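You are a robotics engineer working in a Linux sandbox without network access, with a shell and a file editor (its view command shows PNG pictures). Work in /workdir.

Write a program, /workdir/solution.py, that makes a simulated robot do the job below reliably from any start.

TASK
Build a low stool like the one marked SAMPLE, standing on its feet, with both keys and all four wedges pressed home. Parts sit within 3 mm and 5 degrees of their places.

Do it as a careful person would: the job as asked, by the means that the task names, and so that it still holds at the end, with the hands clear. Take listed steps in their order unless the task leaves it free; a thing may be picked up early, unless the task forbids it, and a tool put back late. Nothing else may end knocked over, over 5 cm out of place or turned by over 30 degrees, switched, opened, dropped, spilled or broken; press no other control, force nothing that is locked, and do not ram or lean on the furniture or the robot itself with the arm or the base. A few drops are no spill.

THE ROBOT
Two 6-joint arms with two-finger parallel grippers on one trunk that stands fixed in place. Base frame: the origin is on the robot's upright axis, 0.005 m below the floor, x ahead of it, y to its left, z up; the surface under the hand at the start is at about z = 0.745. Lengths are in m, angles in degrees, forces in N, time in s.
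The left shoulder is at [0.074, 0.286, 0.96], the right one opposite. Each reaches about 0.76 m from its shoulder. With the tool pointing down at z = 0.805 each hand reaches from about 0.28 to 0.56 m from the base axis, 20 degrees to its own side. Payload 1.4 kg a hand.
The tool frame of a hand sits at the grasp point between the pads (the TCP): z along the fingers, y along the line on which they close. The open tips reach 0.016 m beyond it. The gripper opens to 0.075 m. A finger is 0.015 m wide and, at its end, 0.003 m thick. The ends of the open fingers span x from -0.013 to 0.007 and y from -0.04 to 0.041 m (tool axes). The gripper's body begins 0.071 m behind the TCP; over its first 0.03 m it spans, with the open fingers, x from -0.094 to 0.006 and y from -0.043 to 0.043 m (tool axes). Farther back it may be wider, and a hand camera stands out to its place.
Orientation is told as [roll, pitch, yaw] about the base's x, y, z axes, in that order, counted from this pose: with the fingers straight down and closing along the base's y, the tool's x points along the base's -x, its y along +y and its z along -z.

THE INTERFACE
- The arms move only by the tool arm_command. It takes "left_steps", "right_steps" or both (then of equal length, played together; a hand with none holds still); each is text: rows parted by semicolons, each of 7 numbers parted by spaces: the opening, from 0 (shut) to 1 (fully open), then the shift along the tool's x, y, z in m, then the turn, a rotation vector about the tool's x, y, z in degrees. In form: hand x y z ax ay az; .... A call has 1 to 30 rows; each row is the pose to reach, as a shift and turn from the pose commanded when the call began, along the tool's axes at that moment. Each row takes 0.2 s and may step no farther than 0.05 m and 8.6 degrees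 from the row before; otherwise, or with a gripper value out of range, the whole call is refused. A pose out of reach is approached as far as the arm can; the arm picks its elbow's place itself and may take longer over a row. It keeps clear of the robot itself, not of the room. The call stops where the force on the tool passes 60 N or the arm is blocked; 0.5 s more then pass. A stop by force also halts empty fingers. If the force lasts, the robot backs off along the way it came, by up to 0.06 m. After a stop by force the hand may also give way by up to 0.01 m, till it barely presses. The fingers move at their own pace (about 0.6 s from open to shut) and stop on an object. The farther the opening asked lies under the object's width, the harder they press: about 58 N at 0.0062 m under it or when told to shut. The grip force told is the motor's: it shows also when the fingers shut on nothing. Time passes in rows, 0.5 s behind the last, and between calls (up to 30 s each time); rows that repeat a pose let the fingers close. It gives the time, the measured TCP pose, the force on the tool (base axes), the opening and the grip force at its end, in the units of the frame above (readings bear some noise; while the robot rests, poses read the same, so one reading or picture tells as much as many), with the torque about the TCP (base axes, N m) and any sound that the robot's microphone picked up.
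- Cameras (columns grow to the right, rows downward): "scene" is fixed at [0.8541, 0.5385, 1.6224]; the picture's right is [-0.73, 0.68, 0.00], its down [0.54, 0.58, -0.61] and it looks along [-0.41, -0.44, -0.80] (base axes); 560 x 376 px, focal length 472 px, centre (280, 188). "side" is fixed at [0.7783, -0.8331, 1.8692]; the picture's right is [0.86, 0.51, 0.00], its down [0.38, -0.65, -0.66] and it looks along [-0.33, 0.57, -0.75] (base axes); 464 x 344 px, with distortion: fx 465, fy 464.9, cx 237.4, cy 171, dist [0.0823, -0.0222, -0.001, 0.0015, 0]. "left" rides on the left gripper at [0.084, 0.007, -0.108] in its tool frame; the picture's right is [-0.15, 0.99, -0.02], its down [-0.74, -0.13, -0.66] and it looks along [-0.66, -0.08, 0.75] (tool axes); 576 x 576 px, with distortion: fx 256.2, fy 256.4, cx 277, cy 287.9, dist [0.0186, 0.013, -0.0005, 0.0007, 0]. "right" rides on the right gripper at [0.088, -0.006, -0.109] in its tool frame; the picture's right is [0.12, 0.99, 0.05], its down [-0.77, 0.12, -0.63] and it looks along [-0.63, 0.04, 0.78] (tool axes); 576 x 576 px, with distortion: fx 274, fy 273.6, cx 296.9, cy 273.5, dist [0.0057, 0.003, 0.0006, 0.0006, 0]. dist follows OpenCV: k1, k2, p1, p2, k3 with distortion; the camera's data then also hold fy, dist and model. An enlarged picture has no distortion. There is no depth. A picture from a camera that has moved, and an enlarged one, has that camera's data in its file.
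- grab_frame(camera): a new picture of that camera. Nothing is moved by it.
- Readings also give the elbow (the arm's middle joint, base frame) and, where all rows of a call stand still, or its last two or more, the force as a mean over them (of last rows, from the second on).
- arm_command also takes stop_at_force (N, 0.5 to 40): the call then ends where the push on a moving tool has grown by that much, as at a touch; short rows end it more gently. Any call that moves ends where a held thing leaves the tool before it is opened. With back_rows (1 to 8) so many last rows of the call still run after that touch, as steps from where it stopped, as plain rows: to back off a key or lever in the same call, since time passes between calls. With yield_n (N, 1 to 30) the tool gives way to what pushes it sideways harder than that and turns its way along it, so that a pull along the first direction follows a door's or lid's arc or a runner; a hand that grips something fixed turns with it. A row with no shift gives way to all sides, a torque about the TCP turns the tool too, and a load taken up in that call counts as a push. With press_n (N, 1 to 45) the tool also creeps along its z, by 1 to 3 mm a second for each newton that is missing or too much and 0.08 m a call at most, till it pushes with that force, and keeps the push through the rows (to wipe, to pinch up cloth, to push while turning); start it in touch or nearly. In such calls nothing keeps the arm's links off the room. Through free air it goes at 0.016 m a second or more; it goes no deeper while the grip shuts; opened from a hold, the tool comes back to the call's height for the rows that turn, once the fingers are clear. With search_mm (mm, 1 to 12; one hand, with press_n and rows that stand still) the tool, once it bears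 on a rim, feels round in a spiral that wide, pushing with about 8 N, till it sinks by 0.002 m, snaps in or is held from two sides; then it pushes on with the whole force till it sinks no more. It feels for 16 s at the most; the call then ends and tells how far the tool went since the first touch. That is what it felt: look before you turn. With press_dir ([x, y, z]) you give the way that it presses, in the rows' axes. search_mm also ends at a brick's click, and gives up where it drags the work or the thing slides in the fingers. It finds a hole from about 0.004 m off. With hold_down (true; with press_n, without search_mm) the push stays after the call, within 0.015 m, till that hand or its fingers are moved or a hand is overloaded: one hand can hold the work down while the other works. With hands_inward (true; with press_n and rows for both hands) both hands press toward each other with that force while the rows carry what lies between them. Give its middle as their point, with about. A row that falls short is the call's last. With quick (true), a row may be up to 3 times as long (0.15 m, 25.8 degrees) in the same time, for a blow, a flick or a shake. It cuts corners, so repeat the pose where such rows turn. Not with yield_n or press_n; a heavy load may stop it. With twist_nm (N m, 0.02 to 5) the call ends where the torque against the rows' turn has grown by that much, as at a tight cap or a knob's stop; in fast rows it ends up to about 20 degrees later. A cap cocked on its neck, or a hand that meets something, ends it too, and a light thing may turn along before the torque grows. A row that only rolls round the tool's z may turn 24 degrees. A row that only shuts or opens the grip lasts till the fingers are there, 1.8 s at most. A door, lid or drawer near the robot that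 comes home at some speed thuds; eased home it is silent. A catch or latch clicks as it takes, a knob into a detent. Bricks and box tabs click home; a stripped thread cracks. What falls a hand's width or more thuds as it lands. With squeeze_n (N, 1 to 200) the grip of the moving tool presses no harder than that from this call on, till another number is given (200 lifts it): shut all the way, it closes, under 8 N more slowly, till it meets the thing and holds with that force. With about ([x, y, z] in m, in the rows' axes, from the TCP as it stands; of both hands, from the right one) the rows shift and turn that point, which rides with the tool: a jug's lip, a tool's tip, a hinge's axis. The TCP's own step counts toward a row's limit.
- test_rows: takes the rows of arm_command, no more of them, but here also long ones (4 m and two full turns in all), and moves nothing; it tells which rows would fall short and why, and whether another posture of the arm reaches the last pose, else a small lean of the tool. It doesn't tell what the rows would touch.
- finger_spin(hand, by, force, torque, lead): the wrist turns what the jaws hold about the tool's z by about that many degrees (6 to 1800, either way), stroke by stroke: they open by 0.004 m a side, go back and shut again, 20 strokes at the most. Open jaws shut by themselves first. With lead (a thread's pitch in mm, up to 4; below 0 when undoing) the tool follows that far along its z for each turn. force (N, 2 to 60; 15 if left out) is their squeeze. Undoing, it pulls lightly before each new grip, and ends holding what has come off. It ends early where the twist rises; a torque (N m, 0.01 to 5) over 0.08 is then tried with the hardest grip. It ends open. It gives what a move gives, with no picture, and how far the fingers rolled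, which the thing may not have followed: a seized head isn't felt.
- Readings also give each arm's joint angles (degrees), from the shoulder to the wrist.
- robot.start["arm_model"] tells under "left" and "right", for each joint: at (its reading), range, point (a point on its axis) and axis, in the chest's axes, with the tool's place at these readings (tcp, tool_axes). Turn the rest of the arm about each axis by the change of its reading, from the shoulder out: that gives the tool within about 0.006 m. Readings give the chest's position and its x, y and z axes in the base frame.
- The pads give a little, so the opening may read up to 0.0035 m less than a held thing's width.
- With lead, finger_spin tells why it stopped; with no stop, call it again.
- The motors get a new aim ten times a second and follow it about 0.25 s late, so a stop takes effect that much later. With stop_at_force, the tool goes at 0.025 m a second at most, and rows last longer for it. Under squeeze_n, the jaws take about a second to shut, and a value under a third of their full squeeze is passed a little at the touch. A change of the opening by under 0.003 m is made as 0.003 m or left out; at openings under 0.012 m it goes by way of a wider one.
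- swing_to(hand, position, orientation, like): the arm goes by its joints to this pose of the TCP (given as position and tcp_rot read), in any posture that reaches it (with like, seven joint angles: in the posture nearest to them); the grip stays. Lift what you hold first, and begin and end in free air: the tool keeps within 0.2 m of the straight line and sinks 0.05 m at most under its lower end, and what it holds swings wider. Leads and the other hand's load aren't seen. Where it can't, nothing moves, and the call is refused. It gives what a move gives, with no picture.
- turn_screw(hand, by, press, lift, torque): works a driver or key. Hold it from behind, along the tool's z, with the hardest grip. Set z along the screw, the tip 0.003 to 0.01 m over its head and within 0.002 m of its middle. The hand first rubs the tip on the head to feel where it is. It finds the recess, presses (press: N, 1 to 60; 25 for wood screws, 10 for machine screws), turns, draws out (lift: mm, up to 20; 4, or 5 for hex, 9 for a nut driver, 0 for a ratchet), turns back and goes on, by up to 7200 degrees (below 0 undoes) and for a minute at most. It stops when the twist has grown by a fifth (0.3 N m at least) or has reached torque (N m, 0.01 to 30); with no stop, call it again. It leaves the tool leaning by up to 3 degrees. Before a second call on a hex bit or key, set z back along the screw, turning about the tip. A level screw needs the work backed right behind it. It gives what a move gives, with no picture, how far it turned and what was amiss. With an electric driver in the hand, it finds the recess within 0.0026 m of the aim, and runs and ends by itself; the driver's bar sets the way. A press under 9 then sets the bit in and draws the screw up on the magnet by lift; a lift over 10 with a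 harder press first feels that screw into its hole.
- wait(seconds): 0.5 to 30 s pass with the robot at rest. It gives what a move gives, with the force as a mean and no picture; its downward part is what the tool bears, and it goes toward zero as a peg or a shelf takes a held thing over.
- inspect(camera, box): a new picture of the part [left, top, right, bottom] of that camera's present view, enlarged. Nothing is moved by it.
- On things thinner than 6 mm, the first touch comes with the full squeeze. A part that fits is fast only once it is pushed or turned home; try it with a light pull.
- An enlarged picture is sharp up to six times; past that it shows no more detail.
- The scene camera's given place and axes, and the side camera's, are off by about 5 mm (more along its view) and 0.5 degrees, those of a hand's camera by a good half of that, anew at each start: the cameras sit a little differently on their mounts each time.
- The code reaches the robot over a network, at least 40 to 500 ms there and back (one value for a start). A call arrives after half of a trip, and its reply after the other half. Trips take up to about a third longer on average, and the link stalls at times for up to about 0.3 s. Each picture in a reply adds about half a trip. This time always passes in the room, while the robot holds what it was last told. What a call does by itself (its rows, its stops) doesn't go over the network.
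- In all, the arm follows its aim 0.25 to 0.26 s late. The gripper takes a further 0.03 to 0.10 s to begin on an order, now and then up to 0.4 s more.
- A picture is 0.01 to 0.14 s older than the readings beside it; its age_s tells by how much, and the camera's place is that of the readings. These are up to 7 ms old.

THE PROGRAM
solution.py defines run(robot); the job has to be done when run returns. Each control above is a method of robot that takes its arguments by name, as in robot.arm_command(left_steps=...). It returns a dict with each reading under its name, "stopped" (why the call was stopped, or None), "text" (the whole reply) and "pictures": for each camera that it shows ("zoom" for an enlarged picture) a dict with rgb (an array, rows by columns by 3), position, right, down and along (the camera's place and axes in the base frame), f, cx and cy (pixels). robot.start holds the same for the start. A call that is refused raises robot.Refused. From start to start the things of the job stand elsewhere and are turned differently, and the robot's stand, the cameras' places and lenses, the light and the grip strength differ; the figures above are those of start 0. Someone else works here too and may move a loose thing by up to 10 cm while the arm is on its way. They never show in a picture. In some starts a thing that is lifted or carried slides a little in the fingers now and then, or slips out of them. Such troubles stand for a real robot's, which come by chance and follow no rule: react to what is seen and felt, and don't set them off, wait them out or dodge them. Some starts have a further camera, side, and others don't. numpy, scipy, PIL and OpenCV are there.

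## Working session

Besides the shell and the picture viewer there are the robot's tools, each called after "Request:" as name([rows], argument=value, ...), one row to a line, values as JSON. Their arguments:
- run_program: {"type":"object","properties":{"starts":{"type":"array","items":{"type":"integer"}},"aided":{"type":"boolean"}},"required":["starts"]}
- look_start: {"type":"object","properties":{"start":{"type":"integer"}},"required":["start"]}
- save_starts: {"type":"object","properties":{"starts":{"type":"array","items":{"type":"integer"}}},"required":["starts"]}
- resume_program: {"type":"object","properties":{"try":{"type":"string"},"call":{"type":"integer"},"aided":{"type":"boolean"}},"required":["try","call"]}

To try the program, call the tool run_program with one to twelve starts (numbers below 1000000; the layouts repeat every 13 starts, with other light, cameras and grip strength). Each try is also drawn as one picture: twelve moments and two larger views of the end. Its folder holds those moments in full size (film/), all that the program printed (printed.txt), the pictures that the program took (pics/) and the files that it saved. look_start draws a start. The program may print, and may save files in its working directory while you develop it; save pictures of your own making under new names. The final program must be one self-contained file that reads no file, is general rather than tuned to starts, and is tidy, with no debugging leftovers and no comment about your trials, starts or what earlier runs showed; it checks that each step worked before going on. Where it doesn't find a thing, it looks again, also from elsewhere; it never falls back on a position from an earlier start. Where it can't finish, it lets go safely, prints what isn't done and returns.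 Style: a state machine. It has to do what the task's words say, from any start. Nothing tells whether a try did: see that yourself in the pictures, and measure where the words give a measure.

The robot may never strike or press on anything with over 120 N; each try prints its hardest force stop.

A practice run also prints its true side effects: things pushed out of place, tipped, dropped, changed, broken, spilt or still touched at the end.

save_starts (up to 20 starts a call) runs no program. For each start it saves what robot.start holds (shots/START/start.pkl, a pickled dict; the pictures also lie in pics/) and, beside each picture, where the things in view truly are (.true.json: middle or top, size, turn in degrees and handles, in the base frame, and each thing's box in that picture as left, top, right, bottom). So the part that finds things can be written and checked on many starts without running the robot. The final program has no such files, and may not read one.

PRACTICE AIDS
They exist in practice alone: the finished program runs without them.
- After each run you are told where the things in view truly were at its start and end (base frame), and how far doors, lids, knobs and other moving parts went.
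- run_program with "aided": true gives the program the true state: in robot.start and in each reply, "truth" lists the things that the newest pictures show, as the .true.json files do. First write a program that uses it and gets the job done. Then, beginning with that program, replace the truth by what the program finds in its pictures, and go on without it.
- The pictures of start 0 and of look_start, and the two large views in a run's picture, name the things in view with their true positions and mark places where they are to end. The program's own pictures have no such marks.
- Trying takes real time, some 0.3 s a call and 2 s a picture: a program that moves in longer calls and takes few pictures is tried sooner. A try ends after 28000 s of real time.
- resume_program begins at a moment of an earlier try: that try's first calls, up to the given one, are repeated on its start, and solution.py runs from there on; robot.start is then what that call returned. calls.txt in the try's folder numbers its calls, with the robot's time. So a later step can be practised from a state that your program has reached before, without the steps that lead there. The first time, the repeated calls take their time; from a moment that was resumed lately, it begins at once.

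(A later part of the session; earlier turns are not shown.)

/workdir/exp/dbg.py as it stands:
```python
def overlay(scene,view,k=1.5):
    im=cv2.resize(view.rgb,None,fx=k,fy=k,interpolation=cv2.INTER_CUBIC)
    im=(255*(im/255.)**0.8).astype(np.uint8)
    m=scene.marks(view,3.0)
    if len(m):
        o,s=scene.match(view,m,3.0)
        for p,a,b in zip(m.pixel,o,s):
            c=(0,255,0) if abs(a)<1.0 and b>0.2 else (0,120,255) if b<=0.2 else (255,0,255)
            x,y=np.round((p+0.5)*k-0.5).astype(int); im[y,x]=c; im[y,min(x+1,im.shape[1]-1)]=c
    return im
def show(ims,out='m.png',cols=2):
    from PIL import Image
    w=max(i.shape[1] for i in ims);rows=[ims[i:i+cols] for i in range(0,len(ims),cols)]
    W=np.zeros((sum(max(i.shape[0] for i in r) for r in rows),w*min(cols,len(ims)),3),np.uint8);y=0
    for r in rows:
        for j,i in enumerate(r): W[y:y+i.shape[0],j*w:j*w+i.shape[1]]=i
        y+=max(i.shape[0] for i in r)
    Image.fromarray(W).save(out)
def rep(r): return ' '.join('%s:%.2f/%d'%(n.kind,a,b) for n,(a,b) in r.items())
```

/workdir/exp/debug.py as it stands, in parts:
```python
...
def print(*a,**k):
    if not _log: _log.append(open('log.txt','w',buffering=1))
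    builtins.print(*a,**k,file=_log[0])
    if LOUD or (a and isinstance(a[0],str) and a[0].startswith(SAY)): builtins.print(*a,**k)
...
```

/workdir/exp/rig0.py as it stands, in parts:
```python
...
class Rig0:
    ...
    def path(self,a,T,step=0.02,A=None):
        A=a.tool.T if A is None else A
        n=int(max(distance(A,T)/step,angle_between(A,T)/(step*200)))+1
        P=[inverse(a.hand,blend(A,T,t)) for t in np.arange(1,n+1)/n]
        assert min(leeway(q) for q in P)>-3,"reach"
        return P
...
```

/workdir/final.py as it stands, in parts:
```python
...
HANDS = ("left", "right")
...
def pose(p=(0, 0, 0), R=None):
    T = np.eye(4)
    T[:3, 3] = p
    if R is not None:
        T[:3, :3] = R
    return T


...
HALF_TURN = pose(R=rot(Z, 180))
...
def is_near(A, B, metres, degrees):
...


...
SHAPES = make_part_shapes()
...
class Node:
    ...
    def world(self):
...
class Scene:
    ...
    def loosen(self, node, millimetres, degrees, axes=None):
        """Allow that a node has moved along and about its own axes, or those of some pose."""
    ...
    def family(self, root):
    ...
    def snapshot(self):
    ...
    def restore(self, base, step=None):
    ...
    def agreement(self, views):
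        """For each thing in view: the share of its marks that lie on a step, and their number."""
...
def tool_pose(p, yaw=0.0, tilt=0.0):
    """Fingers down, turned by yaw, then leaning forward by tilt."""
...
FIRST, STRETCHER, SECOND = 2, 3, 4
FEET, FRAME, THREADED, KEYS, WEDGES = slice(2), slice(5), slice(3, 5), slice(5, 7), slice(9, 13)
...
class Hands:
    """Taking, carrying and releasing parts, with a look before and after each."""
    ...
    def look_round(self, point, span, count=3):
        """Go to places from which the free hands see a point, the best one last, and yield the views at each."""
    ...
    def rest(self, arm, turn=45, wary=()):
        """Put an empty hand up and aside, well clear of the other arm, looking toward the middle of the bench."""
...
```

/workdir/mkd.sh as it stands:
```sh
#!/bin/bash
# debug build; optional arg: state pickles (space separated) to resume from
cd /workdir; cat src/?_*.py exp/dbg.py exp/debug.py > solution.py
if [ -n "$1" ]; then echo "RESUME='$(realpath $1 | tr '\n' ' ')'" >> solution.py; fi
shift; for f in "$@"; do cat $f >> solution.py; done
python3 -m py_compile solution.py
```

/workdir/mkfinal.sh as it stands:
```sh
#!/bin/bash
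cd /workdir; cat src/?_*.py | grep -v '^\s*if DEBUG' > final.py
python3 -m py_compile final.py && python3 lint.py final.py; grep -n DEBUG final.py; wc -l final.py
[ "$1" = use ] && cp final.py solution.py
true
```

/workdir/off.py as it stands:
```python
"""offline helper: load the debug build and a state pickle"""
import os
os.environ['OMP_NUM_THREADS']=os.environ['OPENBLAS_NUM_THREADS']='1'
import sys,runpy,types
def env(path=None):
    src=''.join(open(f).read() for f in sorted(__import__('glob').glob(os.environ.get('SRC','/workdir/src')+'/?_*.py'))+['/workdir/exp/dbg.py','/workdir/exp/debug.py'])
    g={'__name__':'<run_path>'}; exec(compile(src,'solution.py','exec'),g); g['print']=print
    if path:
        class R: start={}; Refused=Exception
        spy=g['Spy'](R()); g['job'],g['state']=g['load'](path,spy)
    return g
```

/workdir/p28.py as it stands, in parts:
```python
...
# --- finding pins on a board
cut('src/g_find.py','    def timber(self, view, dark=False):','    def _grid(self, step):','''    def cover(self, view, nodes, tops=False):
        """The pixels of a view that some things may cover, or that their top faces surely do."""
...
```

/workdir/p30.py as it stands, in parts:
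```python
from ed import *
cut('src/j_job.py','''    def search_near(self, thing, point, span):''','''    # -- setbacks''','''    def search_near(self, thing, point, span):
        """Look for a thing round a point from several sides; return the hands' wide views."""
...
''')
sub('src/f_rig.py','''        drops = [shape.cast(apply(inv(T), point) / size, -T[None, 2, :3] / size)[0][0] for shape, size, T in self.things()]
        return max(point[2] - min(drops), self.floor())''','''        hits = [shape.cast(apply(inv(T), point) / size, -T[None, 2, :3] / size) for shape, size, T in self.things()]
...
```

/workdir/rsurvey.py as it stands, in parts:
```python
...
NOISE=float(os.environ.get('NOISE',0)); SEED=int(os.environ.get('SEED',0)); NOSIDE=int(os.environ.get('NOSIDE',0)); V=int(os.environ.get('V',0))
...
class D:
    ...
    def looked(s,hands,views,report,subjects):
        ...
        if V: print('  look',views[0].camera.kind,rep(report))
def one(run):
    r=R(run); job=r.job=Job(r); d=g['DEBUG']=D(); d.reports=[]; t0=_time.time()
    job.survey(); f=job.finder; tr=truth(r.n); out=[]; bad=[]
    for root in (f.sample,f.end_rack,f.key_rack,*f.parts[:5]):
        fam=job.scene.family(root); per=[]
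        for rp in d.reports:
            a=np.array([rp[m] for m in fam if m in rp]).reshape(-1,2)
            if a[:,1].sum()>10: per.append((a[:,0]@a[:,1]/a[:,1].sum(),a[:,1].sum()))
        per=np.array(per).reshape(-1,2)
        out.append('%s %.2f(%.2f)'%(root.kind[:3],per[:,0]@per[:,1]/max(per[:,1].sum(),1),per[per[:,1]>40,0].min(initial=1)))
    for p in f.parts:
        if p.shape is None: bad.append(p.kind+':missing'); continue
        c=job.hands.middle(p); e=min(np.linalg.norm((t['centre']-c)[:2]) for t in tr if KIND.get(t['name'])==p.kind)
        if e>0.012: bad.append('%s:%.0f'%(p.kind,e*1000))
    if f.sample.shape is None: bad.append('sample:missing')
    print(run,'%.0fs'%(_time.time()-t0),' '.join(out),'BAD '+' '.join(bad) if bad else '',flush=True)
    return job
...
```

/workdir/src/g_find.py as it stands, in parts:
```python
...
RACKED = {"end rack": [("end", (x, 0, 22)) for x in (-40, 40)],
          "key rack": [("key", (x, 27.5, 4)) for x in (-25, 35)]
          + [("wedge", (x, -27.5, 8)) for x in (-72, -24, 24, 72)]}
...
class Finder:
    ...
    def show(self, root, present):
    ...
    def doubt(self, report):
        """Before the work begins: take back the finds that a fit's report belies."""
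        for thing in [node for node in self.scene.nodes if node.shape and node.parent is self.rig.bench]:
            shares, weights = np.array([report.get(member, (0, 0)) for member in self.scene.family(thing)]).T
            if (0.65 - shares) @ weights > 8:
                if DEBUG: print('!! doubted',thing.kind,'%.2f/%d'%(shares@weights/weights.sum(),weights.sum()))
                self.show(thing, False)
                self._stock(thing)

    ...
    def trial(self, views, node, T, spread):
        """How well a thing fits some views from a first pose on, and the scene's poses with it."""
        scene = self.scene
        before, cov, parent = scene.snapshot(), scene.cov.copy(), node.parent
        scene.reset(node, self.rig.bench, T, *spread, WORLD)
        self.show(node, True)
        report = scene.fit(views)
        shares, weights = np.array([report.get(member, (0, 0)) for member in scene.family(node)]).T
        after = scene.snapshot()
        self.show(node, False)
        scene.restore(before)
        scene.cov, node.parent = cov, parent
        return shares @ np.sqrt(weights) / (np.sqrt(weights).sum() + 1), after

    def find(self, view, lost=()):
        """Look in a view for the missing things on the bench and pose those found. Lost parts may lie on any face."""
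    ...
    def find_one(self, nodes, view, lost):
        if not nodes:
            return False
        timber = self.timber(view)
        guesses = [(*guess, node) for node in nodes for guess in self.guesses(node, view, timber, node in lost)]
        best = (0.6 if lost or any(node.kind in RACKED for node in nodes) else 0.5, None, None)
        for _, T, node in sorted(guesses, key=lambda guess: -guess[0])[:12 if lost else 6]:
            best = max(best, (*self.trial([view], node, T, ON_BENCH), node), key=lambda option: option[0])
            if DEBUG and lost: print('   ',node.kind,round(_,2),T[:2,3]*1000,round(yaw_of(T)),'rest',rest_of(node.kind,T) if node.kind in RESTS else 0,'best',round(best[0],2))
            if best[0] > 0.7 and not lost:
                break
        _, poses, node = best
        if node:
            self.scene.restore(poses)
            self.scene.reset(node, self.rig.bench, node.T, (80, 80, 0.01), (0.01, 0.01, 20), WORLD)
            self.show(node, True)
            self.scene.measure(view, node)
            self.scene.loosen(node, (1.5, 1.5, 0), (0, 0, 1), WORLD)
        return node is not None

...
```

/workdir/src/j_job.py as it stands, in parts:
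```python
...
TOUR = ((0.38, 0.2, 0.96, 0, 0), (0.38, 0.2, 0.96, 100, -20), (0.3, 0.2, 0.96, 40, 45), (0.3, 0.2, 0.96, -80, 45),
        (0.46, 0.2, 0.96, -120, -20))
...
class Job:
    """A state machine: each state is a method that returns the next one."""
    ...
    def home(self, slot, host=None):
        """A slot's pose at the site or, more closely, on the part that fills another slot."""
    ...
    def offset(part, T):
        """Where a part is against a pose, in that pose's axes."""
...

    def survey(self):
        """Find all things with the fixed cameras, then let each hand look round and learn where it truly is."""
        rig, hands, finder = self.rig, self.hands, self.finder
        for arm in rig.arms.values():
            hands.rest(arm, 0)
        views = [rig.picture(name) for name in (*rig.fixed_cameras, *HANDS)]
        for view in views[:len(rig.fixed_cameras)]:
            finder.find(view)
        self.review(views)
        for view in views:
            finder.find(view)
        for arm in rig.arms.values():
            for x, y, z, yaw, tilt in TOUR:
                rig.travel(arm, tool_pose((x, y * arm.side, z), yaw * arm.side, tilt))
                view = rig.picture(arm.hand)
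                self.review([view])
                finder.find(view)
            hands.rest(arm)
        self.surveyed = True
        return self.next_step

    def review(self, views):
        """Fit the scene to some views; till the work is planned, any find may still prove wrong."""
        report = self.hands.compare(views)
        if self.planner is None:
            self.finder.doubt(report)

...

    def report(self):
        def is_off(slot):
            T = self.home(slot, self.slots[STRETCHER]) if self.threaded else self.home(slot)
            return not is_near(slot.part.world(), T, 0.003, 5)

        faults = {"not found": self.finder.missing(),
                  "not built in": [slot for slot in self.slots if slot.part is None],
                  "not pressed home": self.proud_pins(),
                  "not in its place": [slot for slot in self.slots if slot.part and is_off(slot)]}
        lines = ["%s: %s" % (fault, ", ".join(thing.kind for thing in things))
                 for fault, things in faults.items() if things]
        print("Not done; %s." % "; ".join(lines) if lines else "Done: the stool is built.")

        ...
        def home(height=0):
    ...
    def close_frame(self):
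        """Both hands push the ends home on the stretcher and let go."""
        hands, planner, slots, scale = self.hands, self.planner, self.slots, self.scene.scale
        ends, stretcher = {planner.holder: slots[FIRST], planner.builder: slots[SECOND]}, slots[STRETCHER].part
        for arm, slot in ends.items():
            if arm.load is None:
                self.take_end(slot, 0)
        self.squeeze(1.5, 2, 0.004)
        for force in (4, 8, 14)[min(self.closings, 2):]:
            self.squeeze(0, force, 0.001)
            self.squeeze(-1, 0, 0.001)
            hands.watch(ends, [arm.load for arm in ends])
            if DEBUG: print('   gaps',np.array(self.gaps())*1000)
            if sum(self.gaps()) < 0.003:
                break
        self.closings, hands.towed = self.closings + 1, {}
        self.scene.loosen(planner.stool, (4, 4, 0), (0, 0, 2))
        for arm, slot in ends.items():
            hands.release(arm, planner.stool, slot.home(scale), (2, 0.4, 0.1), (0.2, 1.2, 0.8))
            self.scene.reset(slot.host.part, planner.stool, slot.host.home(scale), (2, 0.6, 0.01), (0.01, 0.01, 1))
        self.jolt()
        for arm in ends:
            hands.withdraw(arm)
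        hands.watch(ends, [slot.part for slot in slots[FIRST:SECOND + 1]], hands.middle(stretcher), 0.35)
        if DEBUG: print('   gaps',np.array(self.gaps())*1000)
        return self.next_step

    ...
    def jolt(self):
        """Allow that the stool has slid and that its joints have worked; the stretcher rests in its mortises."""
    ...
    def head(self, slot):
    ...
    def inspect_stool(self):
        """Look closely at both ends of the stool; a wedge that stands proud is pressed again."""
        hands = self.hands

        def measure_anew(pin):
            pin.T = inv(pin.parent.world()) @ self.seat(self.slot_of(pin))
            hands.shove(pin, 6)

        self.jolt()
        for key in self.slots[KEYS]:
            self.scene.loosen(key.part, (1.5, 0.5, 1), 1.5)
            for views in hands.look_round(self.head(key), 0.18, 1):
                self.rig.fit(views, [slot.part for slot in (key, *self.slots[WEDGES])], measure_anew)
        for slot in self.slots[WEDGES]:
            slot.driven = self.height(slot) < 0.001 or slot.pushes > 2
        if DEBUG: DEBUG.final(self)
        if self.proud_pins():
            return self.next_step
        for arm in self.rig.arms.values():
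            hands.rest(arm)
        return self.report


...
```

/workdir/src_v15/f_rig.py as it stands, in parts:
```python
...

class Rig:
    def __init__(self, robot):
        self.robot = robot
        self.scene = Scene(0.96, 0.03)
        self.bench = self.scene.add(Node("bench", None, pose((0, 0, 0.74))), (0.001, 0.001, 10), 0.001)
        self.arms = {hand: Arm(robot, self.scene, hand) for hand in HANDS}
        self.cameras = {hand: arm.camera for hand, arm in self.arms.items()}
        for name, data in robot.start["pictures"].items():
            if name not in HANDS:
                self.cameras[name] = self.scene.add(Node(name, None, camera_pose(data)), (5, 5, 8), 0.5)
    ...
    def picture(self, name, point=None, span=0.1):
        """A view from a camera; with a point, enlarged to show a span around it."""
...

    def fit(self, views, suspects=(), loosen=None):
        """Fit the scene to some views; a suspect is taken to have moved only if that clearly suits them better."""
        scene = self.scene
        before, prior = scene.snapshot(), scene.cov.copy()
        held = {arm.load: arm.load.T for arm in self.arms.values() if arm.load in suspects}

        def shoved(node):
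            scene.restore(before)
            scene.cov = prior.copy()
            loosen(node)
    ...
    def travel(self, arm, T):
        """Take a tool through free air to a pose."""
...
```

```bash
cd /workdir && cat > /tmp/ed2.py <<'EOF'
def sub(path, old, new):
    s = open(path).read()
    assert s.count(old) == 1, (path, old, s.count(old))
    open(path, 'w').write(s.replace(old, new))
g, j = 'src/g_find.py', 'src/j_job.py'
sub(g, "        self.refuted = []\n", "")
sub(g, "                self.refuted += [thing.T, thing.T @ HALF_TURN]\n", "")
sub(g, "(0.5 - shares) @ weights > 8", "(0.65 - shares) @ weights > 8")
sub(g, "        after, refuted = scene.snapshot(), any(is_near(node.T, other, 0.02, 15) for other in self.refuted)\n", "        after = scene.snapshot()\n")
sub(g, " - 0.1 * refuted, after", ", after")
EOF
python3 /tmp/ed2.py; sed -i 's/^import off; g=off.env(); globals().update(g); print=builtins.print/import off; g=off.env(); globals().update(g); print=g["print"]=builtins.print/' rsurvey.py
cat > rs.sh <<'EOF'
#!/bin/bash
# rs.sh tag : replay all surveys on both cores
sed -n '1~2p' survey_runs.txt | xargs python3 rsurvey.py > /tmp/$1_a.txt 2>&1 &
sed -n '2~2p' survey_runs.txt | xargs python3 rsurvey.py > /tmp/$1_b.txt 2>&1; wait
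echo "== $1: $(cat /tmp/$1_?.txt | grep -c _start) replayed"
cat /tmp/$1_?.txt | awk '/doubted/{d=d" "$3 $4 $5; next} {i=index($0,"BAD"); if (d!=""||i||/FAIL|Error/) print $1,"doubted:"d,(i?substr($0,i):(/FAIL|Error/?$0:"ok")); d=""}'
EOF
chmod +x rs.sh; ./rs.sh new0; NOISE=8 SEED=1 NOSIDE=1 ./rs.sh new1
```

```text
== new0: 63 replayed
092_start97 doubted: endrack0.53/76 ok
109_start130 doubted: foot0.53/90 ok
== new1: 63 replayed
074_start75 doubted: foot0.48/54 board0.40/86 BAD board:18 foot:61
084_start77 doubted: BAD foot:15
084_start85 doubted: BAD key:253 key:266 wedge:363 wedge:362 wedge:360 wedge:367
092_start90 doubted: keyrack0.50/63 board0.39/76 stretcher0.27/77 board0.48/85 stretcher0.33/54 board0.18/108 endrack0.48/51 board0.32/37 foot0.30/39 board0.24/105 BAD board:31 foot:30 foot:13 end:12
092_start98 doubted: stretcher0.53/102 foot0.46/88 foot0.40/68 BAD stretcher:17
103_start109 doubted: endrack0.45/53 ok
104_start115 doubted: keyrack0.45/57 ok
104_start117 doubted: BAD key:261 key:263 wedge:368 wedge:368 wedge:369 wedge:374
104_start123 doubted: BAD key:257 key:265 wedge:362 wedge:362 wedge:365 wedge:372
109_start127 doubted: board0.45/80 board0.49/114 foot0.48/51 endrack0.50/77 board0.36/74 board0.31/95 foot0.41/51 sample0.43/50 stretcher0.40/56 endrack0.41/55 stretcher0.45/53 endrack0.43/79 board0.37/46 stretcher0.37/67 sample0.27/22 board0.26/21 BAD board:34 board:27 stretcher:21 foot:41 end:16 end:16 key:13 key:13 wedge:13
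109_start135 doubted: keyrack0.48/62 ok
110_start130 doubted: foot0.45/88 board0.33/76 foot0.31/54 ok
084_start80 doubted: board0.38/44 board0.39/56 foot0.35/37 ok
084_start82 doubted: endrack0.55/185 ok
084_start84 doubted: board0.43/89 board0.25/65 sample0.45/190 foot0.48/75 foot0.35/51 BAD sample:missing
092_start89 doubted: BAD key:257 key:260 wedge:366 wedge:366 wedge:366 wedge:365
092_start91 doubted: board0.51/111 ok
092_start97 doubted: BAD key:253 key:263 wedge:359 wedge:356 wedge:365 wedge:364
092_start99 doubted: board0.48/73 board0.36/59 sample0.49/91 board0.31/39 board0.37/72 foot0.39/58 stretcher0.48/97 board0.53/92 stretcher0.46/83 board0.33/53 BAD board:23 board:17 foot:389
103_start106 doubted: BAD key:261 key:269 wedge:366 wedge:372 wedge:372 wedge:372
103_start108 doubted: sample0.49/217 sample0.46/86 sample0.42/95 endrack0.46/50 BAD key:415 key:388 wedge:402 wedge:381 wedge:360 wedge:347
104_start118 doubted: board0.50/94 BAD foot:22
104_start122 doubted: BAD end:13
104_start124 doubted: BAD key:259 key:265 wedge:367 wedge:363 wedge:362 wedge:368
109_start132 doubted: BAD key:257 key:258 wedge:359 wedge:357 wedge:360 wedge:364
109_start134 doubted: foot0.31/65 BAD key:251 key:258 wedge:356 wedge:357 wedge:357 wedge:357
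109_start136 doubted: BAD key:257 key:266 wedge:359 wedge:367 wedge:370 wedge:371
```

```bash
cd /workdir && V=1 NOISE=8 SEED=1 NOSIDE=1 python3 rsurvey.py 104_start117 109_start132 092_start89 | grep "key rack scene\|_start" | cut -c1-120; SRC=/workdir/src_v15 NOISE=8 SEED=1 NOSIDE=1 ./rs.sh old1 | grep -c BAD; cat /tmp/new1_?.txt | grep -c BAD
```

```text
    trial key rack scene [ 626.  -397.3] 84 0.75 [ 625.  -397.5] 83 scale 0.985
104_start117 7s sam 0.83(0.78) end 0.88(0.85) key 0.70(0.76) boa 0.90(0.73) boa 0.91(0.86) str 0.88(0.83) foo 0.90(0.83)
    trial key rack scene [ 762.5 -117.3] 96 0.70 [ 762.2 -117.6] 96 scale 0.940
    trial key rack scene [ 459.  -181.2] -84 0.77 [ 456.4 -182.4] -84 scale 0.942
109_start132 8s sam 0.83(0.82) end 0.91(0.88) key 0.89(0.84) boa 0.88(0.88) boa 0.87(0.84) str 0.93(0.87) foo 0.89(0.89)
    trial key rack scene [ 657.1 -481.5] 81 0.69 [ 658.1 -483.7] 81 scale 0.965
    trial key rack scene [ 339.5 -460.3] -99 0.79 [ 340.2 -459.7] -99 scale 0.966
092_start89 6s sam 0.84(0.77) end 0.89(0.85) key 0.95(0.91) boa 0.86(0.77) boa 0.88(0.84) str 0.91(0.88) foo 0.88(0.82) 
27
20
```

```bash
cd /workdir && NOISE=4 SEED=2 NOSIDE=1 ./rs.sh new2 | cut -c1-200; SRC=/workdir/src_v15 NOISE=4 SEED=2 NOSIDE=1 ./rs.sh old2 | cut -c1-200
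```

```text
== new2: 63 replayed
084_start87 doubted: BAD stretcher:12
092_start100 doubted: sample0.21/68 keyrack0.34/80 stretcher0.28/89 foot0.30/23 endrack0.21/144 endrack0.42/83 keyrack0.28/98 stretcher0.25/95 stretcher0.34/89 BAD foot:22 end:missing end:missing key:
109_start127 doubted: endrack0.53/142 board0.38/92 board0.38/115 foot0.25/56 sample0.17/22 endrack0.27/60 keyrack0.35/65 board0.20/94 board0.22/81 stretcher0.02/17 foot0.20/53 sample0.42/108 board0.30
== old2: 63 replayed
084_start87 doubted: BAD stretcher:12
103_start109 doubted: BAD end:59 end:45 key:missing key:missing wedge:missing wedge:missing wedge:missing wedge:missing
109_start127 doubted: BAD board:18 board:16 stretcher:15 foot:22 foot:15 end:13 end:13
```

```bash
cd /workdir; cat > /tmp/loop.sh <<'EOF'
for s in 1 2 3 4 5 6 7 8; do V=1 NOISE=4 SEED=$s NOSIDE=1 python3 rsurvey.py $1 > /tmp/v_$1_$s.txt 2>&1; echo "$s $(grep -c doubted /tmp/v_$1_$s.txt) $(tail -1 /tmp/v_$1_$s.txt | grep -o '^[^ ]*\|BAD.*' | tr '\n' ' ' | cut -c1-100)"; done
EOF
bash /tmp/loop.sh 109_start127 > /tmp/l1.txt & bash /tmp/loop.sh 092_start100 > /tmp/l2.txt; wait; cat /tmp/l1.txt /tmp/l2.txt; ls shots/*/pics/000_side.png | wc -l; ls shots | wc -l; sed -n 95,120p src/e_arm.py
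```

```text
1 7 109_start127 
2 0 109_start127 
3 18 109_start127 BAD board:17 board:19 stretcher:16 foot:20 foot:40 end:15 end:15 key:14 key:13 wedge:14
4 14 109_start127 BAD board:14 foot:16 foot:29 
5 7 109_start127 
6 0 109_start127 
7 15 109_start127 BAD foot:81 
8 20 109_start127 BAD board:32 board:27 stretcher:25 foot:24 foot:53 end:21 end:21 key:18 key:18 wedge:18
1 0 092_start100 
2 0 092_start100 
3 0 092_start100 
4 0 092_start100 
5 0 092_start100 
6 0 092_start100 
7 0 092_start100 
8 0 092_start100 
97
97
def tool_pose(p, yaw=0.0, tilt=0.0):
    """Fingers down, turned by yaw, then leaning forward by tilt."""
    return pose(p, rot(Z, yaw) @ rot(Y, -tilt) @ DOWN)


class Arm:
    """One arm: where it truly is, learnt from its camera, and commands that allow for its friction."""

    def __init__(self, robot, scene, hand):
        self.scene, self.hand, self.side = scene, hand, 1 if hand == "left" else -1
        self.shoulder = JOINT_PLACES[0] * (1, -self.side, 1)
        self.errors = scene.reserve(np.radians([0.5, 0.35, 0.4, 2.5, 1.7, 2.5]))
        self.wander = scene.reserve(np.radians(WANDER[0]))
        self.skew = scene.reserve(scene.spread((2, 2, 1.5), (0.15, 0.35, 0.15)))
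        scene.values[[self.skew[4], self.errors[1]]] = np.radians([-0.9, 0.35])
        # The joints may be off by degrees, yet in mid-reach the fingertips are off by millimetres only.
        usual = tool_pose((0.42, 0.3 * self.side, 0.85))
        effect = jacobian(hand, joint_frames(hand, inverse(hand, usual)), usual[:3, 3])
        scene.tie(self.skew[:3], self.errors, -effect[:3])
        self.tool = scene.add(Node(hand + " tool", None, np.eye(4)))
        self.tool.unknowns = np.r_[self.errors, self.wander, self.skew]
        self.mount = inv(self.read_pose(robot.start)) @ camera_pose(robot.start["pictures"][hand])
        self.camera = scene.add(Node(hand, self.tool, self.mount), 3.0, 0.35)
        self.palm = scene.add(Node(hand + " palm", self.tool, np.eye(4), palm_shape(self.mount), "robot"))
        self.fingers = [scene.add(Node(hand + " finger", self.tool, np.eye(4), finger_shape(side), "robot"))
                        for side in (1, -1)]
```

```bash
cd /workdir; for s in 2 3 8; do echo "seed $s"; grep "look" /tmp/v_109_start127_$s.txt | sed 's/key:[0-9./]* *//g; s/wedge:[0-9./]* *//g; s/0\././g; s/stretcher/str/; s/sample/sam/; s/ rack/R/g' | cut -c1-170 | head -7; done; grep trial /tmp/v_109_start127_3.txt | awk '!s[$0]++' | head -8 | cut -c1-100
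```

```text
seed 2
  look scene sam:.90/117 endR:.93/22 keyR:.96/47 board:.90/112 board:.94/56 str:.97/79 foot:.93/51 foot:.88/98 end:.93/58 end:.95/56 
  look left sam:1.00/9 endR:.97/11 keyR:.91/16 board:.99/104 board:.99/68 str:.85/10 foot:.90/19 foot:.84/44 end:1.00/26 end:.85/36 
  look left sam:.78/22 board:1.00/48 board:1.00/13 foot:.93/73
  look left sam:.88/112 board:.99/78 board:.95/41 str:1.00/4 foot:.96/19 foot:.94/67
  look left endR:.95/6 keyR:.96/8 board:1.00/19 str:.95/55 foot:.88/65 end:.92/11 end:.91/28 
  look left sam:.98/19 endR:1.00/9 keyR:1.00/7 board:.95/77 board:.98/62 str:.96/48 foot:.88/40 end:1.00/28 end:.96/48 
  look right sam:.93/43 endR:.94/12 keyR:.97/28 board:.84/31 board:1.00/2 foot:.81/46 end:.94/26 end:.91/25 
seed 3
  look scene sam:.67/151 endR:.67/22 keyR:.73/52 board:.41/111 board:.41/82 str:.69/81 foot:.23/54 foot:.58/96 end:.56/60 end:.48/59 
  look left sam:.32/12 endR:.38/7 keyR:.30/24 board:.13/89 board:.13/73 str:.05/8 foot:.29/3 foot:.24/50 end:.26/37 end:.22/21 
  look left sam:.18/63 board:.61/78 board:.87/15 str:.08/83
  look left sam:.46/104 board:.34/85 board:.54/39 foot:.32/18 foot:.34/17
  look left 
  look left board:.99/126 board:.35/50
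  look right board:.20/57 board:.39/23 str:.18/77
seed 8
  look scene sam:.61/170 endR:.52/21 keyR:.72/54 board:.38/115 board:.45/77 str:.80/77 foot:.36/54 foot:.61/97 end:.53/58 end:.54/56 
  look left sam:.13/16 endR:.23/5 keyR:.24/19 board:.19/98 board:.22/66 str:.02/20 foot:.17/50 end:.16/24 end:.19/12 
  look left board:.65/63 board:.60/18
  look left board:.42/80 board:.39/37 foot:.13/22 foot:.23/22
  look left board:.00/3 foot:.19/64
  look left board:.66/66 board:.60/68 foot:.00/2
  look right board:.14/31 board:.18/64 str:.34/14
    trial sample scene [846. 196.] 35 0.81 [847.3 195.2] 33 scale 0.944
    trial end rack scene [ 594. -188.] 96 0.88 [ 593.5 -188.9] 98 scale 0.947
    trial key rack scene [ 746.  -152.2] 98 0.52 [ 742.8 -156. ] 99 scale 0.950
    trial key rack scene [ 442.7 -225.7] -82 0.90 [ 440.9 -225.5] -82 scale 0.948
    trial stretcher scene [661.5 -30. ] 4 0.84 [662.1 -30.5] 3 scale 0.949
    trial foot scene [471.4  92.7] 94 0.77 [471.1  91.3] 98 scale 0.949
    trial foot scene [519.2 629. ] 164 0.59 [518.5 627.4] 162 scale 0.950
    trial board scene [522. 472.] 28 0.77 [522.9 469.8] 26 scale 0.951
```

```bash
cd /workdir && cat > /tmp/q1.py <<'EOF'
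import sys; sys.argv=sys.argv[:1]; sys.path.insert(0,'/workdir')
import rsurvey as S; from rsurvey import *
_c=Hands.compare; n=[0]
def compare(s,views,*a,**k):
    r=_c(s,views,*a,**k)
    if n[0]==0:
        for v in views: 
            a=np.array(list(s.scene.agreement([v]).values())); print(v.camera.kind,'%.2f/%d'%(a[:,0]@a[:,1]/a[:,1].sum(),a[:,1].sum()))
        for h,arm in s.rig.arms.items(): print(h,np.degrees(s.scene.values[arm.errors]))
        if S.SEED==3: show([overlay(s.scene,v,1) for v in views[1:]],'/workdir/m.png')
    n[0]+=1
    return r
Hands.compare=compare
job=one('109_start127')
for h,arm in job.rig.arms.items(): print('end',h,np.degrees(job.scene.values[arm.errors]))
EOF
NOISE=4 SEED=3 NOSIDE=1 python3 /tmp/q1.py | grep -v doubted | cut -c1-100; NOISE=4 SEED=2 NOSIDE=1 python3 /tmp/q1.py | grep -v doubted| cut -c1-100
```

```text
scene 0.94/236
left 0.20/389
right 0.79/230
left [-0.1  0.6  0.   1.5 -2.  -0.5]
right [-0.5 -0.   0.   1.6  1.5 -0.1]
109_start127 24s sam 0.56(0.18) end 0.73(0.26) key 0.78(0.38) boa 0.53(0.13) boa 0.42(0.13) str 0.56
end left [ 0.   0.8 -0.   2.6 -3.7  0.1]
end right [0.2 0.2 0.2 1.7 1.4 0.6]
scene 0.92/236
left 0.92/314
right 0.93/201
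left [ 0.   0.4  0.1  5.3 -0.1  2.7]
right [-0.1  0.4  0.1  1.4  1.4  0.2]
109_start127 6s sam 0.88(0.85) end 0.90(0.82) key 0.94(0.91) boa 0.94(0.90) boa 0.96(0.94) str 0.94(
end left [ 0.1  0.3  0.6  5.  -0.3  2.6]
end right [0.6 0.2 0.3 1.7 1.3 1. ]
```

View /workdir/m.png

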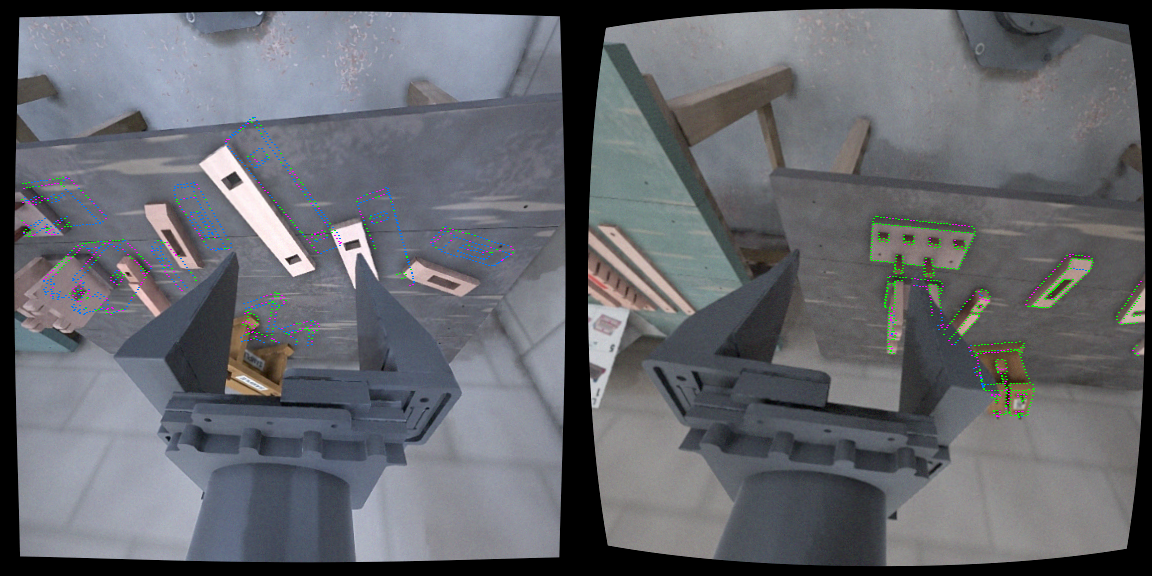

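```bash
cd /workdir && cat > /tmp/ed3.py <<'EOF'
def sub(path, old, new):
    s = open(path).read()
    assert s.count(old) == 1, (path, old, s.count(old))
    open(path, 'w').write(s.replace(old, new))
f, g, j = 'src/f_rig.py', 'src/g_find.py', 'src/j_job.py'
sub(f, '''class Rig:
''', '''def overall(report, nodes):
    """One share for some things out of a fit's report; things that barely show can't make it high."""
    shares, weights = np.reshape([report.get(node, (0, 0)) for node in nodes], (-1, 2)).T
    return shares @ np.sqrt(weights) / (np.sqrt(weights).sum() + 1)


class Rig:
''')
sub(f, '''    def fit(self, views, suspects=(), loosen=None):
''', '''    def home_in(self, view):
        """Fit the scene to a view whose camera may be far off, trying several first guesses; if none suits, don't."""
        scene = self.scene
        before, values, cov, best = scene.snapshot(), scene.values, scene.cov, (0.5, None)
        for guess in (0 * values, *self.random.multivariate_normal(0 * values, cov, 12, check_valid="ignore")):
            scene.restore(before, guess)
            report = scene.fit([view])
            best = max(best, (overall(report, report), scene.values - values), key=lambda option: option[0])
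            scene.restore(before)
            scene.cov = cov
            if best[0] > 0.75:
                break
        return {} if best[1] is None else self.fit([view], step=best[1])

    def fit(self, views, suspects=(), loosen=None, step=None):
''')
sub(f, "        report = scene.fit(views)\n        for node, suppose", "        report = scene.fit(views, step)\n        for node, suppose")
sub(g, '''        report = scene.fit(views)
        shares, weights = np.array([report.get(member, (0, 0)) for member in scene.family(node)]).T
        after = scene.snapshot()
''', '''        share = overall(scene.fit(views), scene.family(node))
        after = scene.snapshot()
''')
sub(g, "        return shares @ np.sqrt(weights) / (np.sqrt(weights).sum() + 1), after\n", "        return share, after\n")
sub(g, '''        best = (0.6 if lost or any(node.kind in RACKED for node in nodes) else 0.5, None, None)
''', '''        least = 0.6 if lost or any(node.kind in RACKED for node in nodes) else 0.5
        best = (least, None, None)
''')
sub(g, "            if best[0] > 0.7 and not lost:", "            if best[0] > least + 0.2 and not lost:")
s = open(j).read()
a, b = s.index('    def survey(self):'), s.index('    def review(self, views):')
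s = s[:a] + '''    def survey(self):
        """Find all things with the fixed cameras, then let each hand look round and learn where it truly is."""
        rig, hands, finder = self.rig, self.hands, self.finder

        def take_in(view):
            finder.doubt(rig.home_in(view))
            finder.find(view)

        for arm in rig.arms.values():
            hands.rest(arm, 0)
        views = [rig.picture(name) for name in (*rig.fixed_cameras, *HANDS)]
        for view in views[:len(rig.fixed_cameras)]:
            finder.find(view)
        for view in views:
            take_in(view)
        for arm in rig.arms.values():
            for x, y, z, yaw, tilt in TOUR:
                rig.travel(arm, tool_pose((x, y * arm.side, z), yaw * arm.side, tilt))
                take_in(rig.picture(arm.hand))
            hands.rest(arm)
        self.surveyed = True
        return self.next_step

''' + s[b:]
open(j, 'w').write(s)
sub(j, '''    def report(self):
        def is_off(slot):
            T = self.home(slot, self.slots[STRETCHER]) if self.threaded else self.home(slot)
            return not is_near(slot.part.world(), T, 0.003, 5)

''', '''    def misplaced(self):
        """The slots whose part lies too far off its place, measured at its middle."""
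        def is_off(slot):
            T = self.home(slot, self.slots[STRETCHER]) if self.threaded else self.home(slot)
            middle = pose(SHAPES[slot.kind].middle * self.scene.scale)
            return not is_near(slot.part.world() @ middle, T @ middle, 0.003, 5)

        return [slot for slot in self.slots if slot.part and is_off(slot)]

    def report(self):
''')
sub(j, '''"not in its place": [slot for slot in self.slots if slot.part and is_off(slot)]}''', '''"not in its place": self.misplaced()}''')
sub(j, '''        """Look closely at both ends of the stool; a wedge that stands proud is pressed again."""
''', '''        """Look closely at both ends of the stool, in doubt from more sides; a proud wedge is pressed again."""
''')
sub(j, '''        self.jolt()
        for key in self.slots[KEYS]:
            self.scene.loosen(key.part, (1.5, 0.5, 1), 1.5)
            for views in hands.look_round(self.head(key), 0.18, 1):
                self.rig.fit(views, [slot.part for slot in (key, *self.slots[WEDGES])], measure_anew)
''', '''        for sides in (1, 3):
            self.jolt()
            for key in self.slots[KEYS]:
                self.scene.loosen(key.part, (1.5, 0.5, 1), 1.5)
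                for views in hands.look_round(self.head(key), 0.18, sides):
                    self.rig.fit(views, [slot.part for slot in (key, *self.slots[WEDGES])], measure_anew)
            if not self.misplaced():
                break
''')
EOF
python3 /tmp/ed3.py && python3 - <<'EOF'
s=open('/workdir/rsurvey.py').read()
s=s.replace("def one(run):","""if hasattr(Rig,'home_in'):
    _h=Rig.home_in
    def home_in(s,view):
        r=_h(s,view); g['DEBUG'].looked(None,[view],r,()); return r
    Rig.home_in=home_in
def one(run):""")
open('/workdir/rsurvey.py','w').write(s)
EOF
./mkfinal.sh; bash /tmp/loop.sh 109_start127 > /tmp/l1.txt & bash /tmp/loop.sh 109_start130 > /tmp/l2.txt; wait; cat /tmp/l1.txt /tmp/l2.txt | tr '\n' ';'; ./rs.sh new0 | cut -c1-200
```

```text
3601 final.py
1 0 109_start127 ;2 0 109_start127 ;3 0 109_start127 ;4 0 109_start127 ;5 0 109_start127 ;6 0 109_start127 ;7 0 109_start127 ;8 0 109_start127 ;1 0 109_start130 ;2 0 109_start130 ;3 0 109_start130 ;4 1 109_start130 ;5 0 109_start130 ;6 0 109_start130 ;7 0 109_start130 ;8 0 109_start130 ;== new0: 63 replayed
084_start87 doubted: BAD stretcher:15
092_start97 doubted: endrack0.44/75 ok
109_start130 doubted: foot0.46/42 ok
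```

```bash
cd /workdir && NOISE=4 SEED=2 NOSIDE=1 ./rs.sh new2 | cut -c1-200
```

```text
== new2: 63 replayed
084_start87 doubted: BAD stretcher:15
```

```bash
cd /workdir && cat > exp/twice.py <<'EOF'

_mis=Job.misplaced; _once=[]
def misplaced(s):
    r=_mis(s); print('!! misplaced',[x.kind for x in r],[ (s.offset(k.part,s.home(k,s.slots[STRETCHER]))*1000) for k in s.slots[KEYS]])
    if not _once: _once.append(1); return [s.slots[5]]
    return r
Job.misplaced=misplaced
EOF
./mkd.sh runs/105_start121/state_948.pkl exp/twice.py && echo ok
```

```text
ok
```

Request:
resume_program(try="105_start121", call=948, aided=true)

```text
start 121: the program ran to its end; ended at 1577 s after 51 calls; force stops 0; side effects: none; picture: runs/115_start121/film.png
truly, at the start (base frame, m): stool stretcher middle [0.63, 0.028, 0.763], turned -162.0 degrees; stool end middle [0.637, -0.086, 0.816], turned -77.0 degrees; stool foot middle [0.438, 0.346, 0.754], turned 0.0 degrees; seat board middle [0.516, 0.183, 0.751], turned 0.0 degrees; tusk key middle [0.516, -0.144, 0.777], turned -77.0 degrees; stool end middle [0.654, -0.16, 0.816], turned -77.0 degrees; stool foot middle [0.404, 0.596, 0.754], turned -36.0 degrees; seat board middle [0.438, 0.502, 0.751], turned 26.0 degrees; tusk key middle [0.528, -0.199, 0.777], turned -77.0 degrees; tenon wedge middle [0.455, -0.112, 0.767], turned -77.0 degrees; tenon wedge middle [0.465, -0.156, 0.767], turned -77.0 degrees; tenon wedge middle [0.475, -0.201, 0.767], turned -77.0 degrees; tenon wedge middle [0.485, -0.245, 0.767], turned -77.0 degrees
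truly, at the end (base frame, m): stool stretcher middle [0.426, 0.131, 0.816], turned -80.0 degrees; stool end middle [0.41, 0.22, 0.818], turned -80.0 degrees; stool foot middle [0.44, 0.043, 0.754], turned -80.0 degrees; seat board middle [0.457, 0.136, 0.878], turned -80.0 degrees; stool end middle [0.44, 0.043, 0.818], turned -80.0 degrees; stool foot middle [0.41, 0.221, 0.754], turned -80.0 degrees; seat board middle [0.394, 0.126, 0.878], turned -80.0 degrees; tusk key middle [0.444, 0.027, 0.829], turned 100.0 degrees; tenon wedge middle [0.379, 0.214, 0.891], turned -81.0 degrees; tenon wedge middle [0.409, 0.037, 0.89], turned -80.0 degrees; tenon wedge middle [0.442, 0.225, 0.891], turned -81.0 degrees; tenon wedge middle [0.472, 0.048, 0.89], turned -81.0 degrees
!! misplaced [] [array([-1. ,  0.2,  0.1]), array([ 1.4, -0.2,  0.7])]
!! misplaced [] [array([-1. ,  0.1,  0.1]), array([ 1. , -0. ,  0.5])]
!! misplaced [] [array([-1. ,  0.1,  0.1]), array([ 1. , -0. ,  0.5])]
Done: the stool is built.
```

```bash
cd /workdir && ./mkfinal.sh use && cp solution.py solution_v16.py && rm -rf src_v16 && cp -r src src_v16 && diff solution_v15.py solution.py | grep '^>' | cut -c3- | awk 'length>120' ; grep -n "open(\|pickle\|DEBUG\|truth" solution.py
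```

```text
3601 final.py
2767:        if self.threaded and self.frame_is_open():
3309:    def frame_is_open(self):
```

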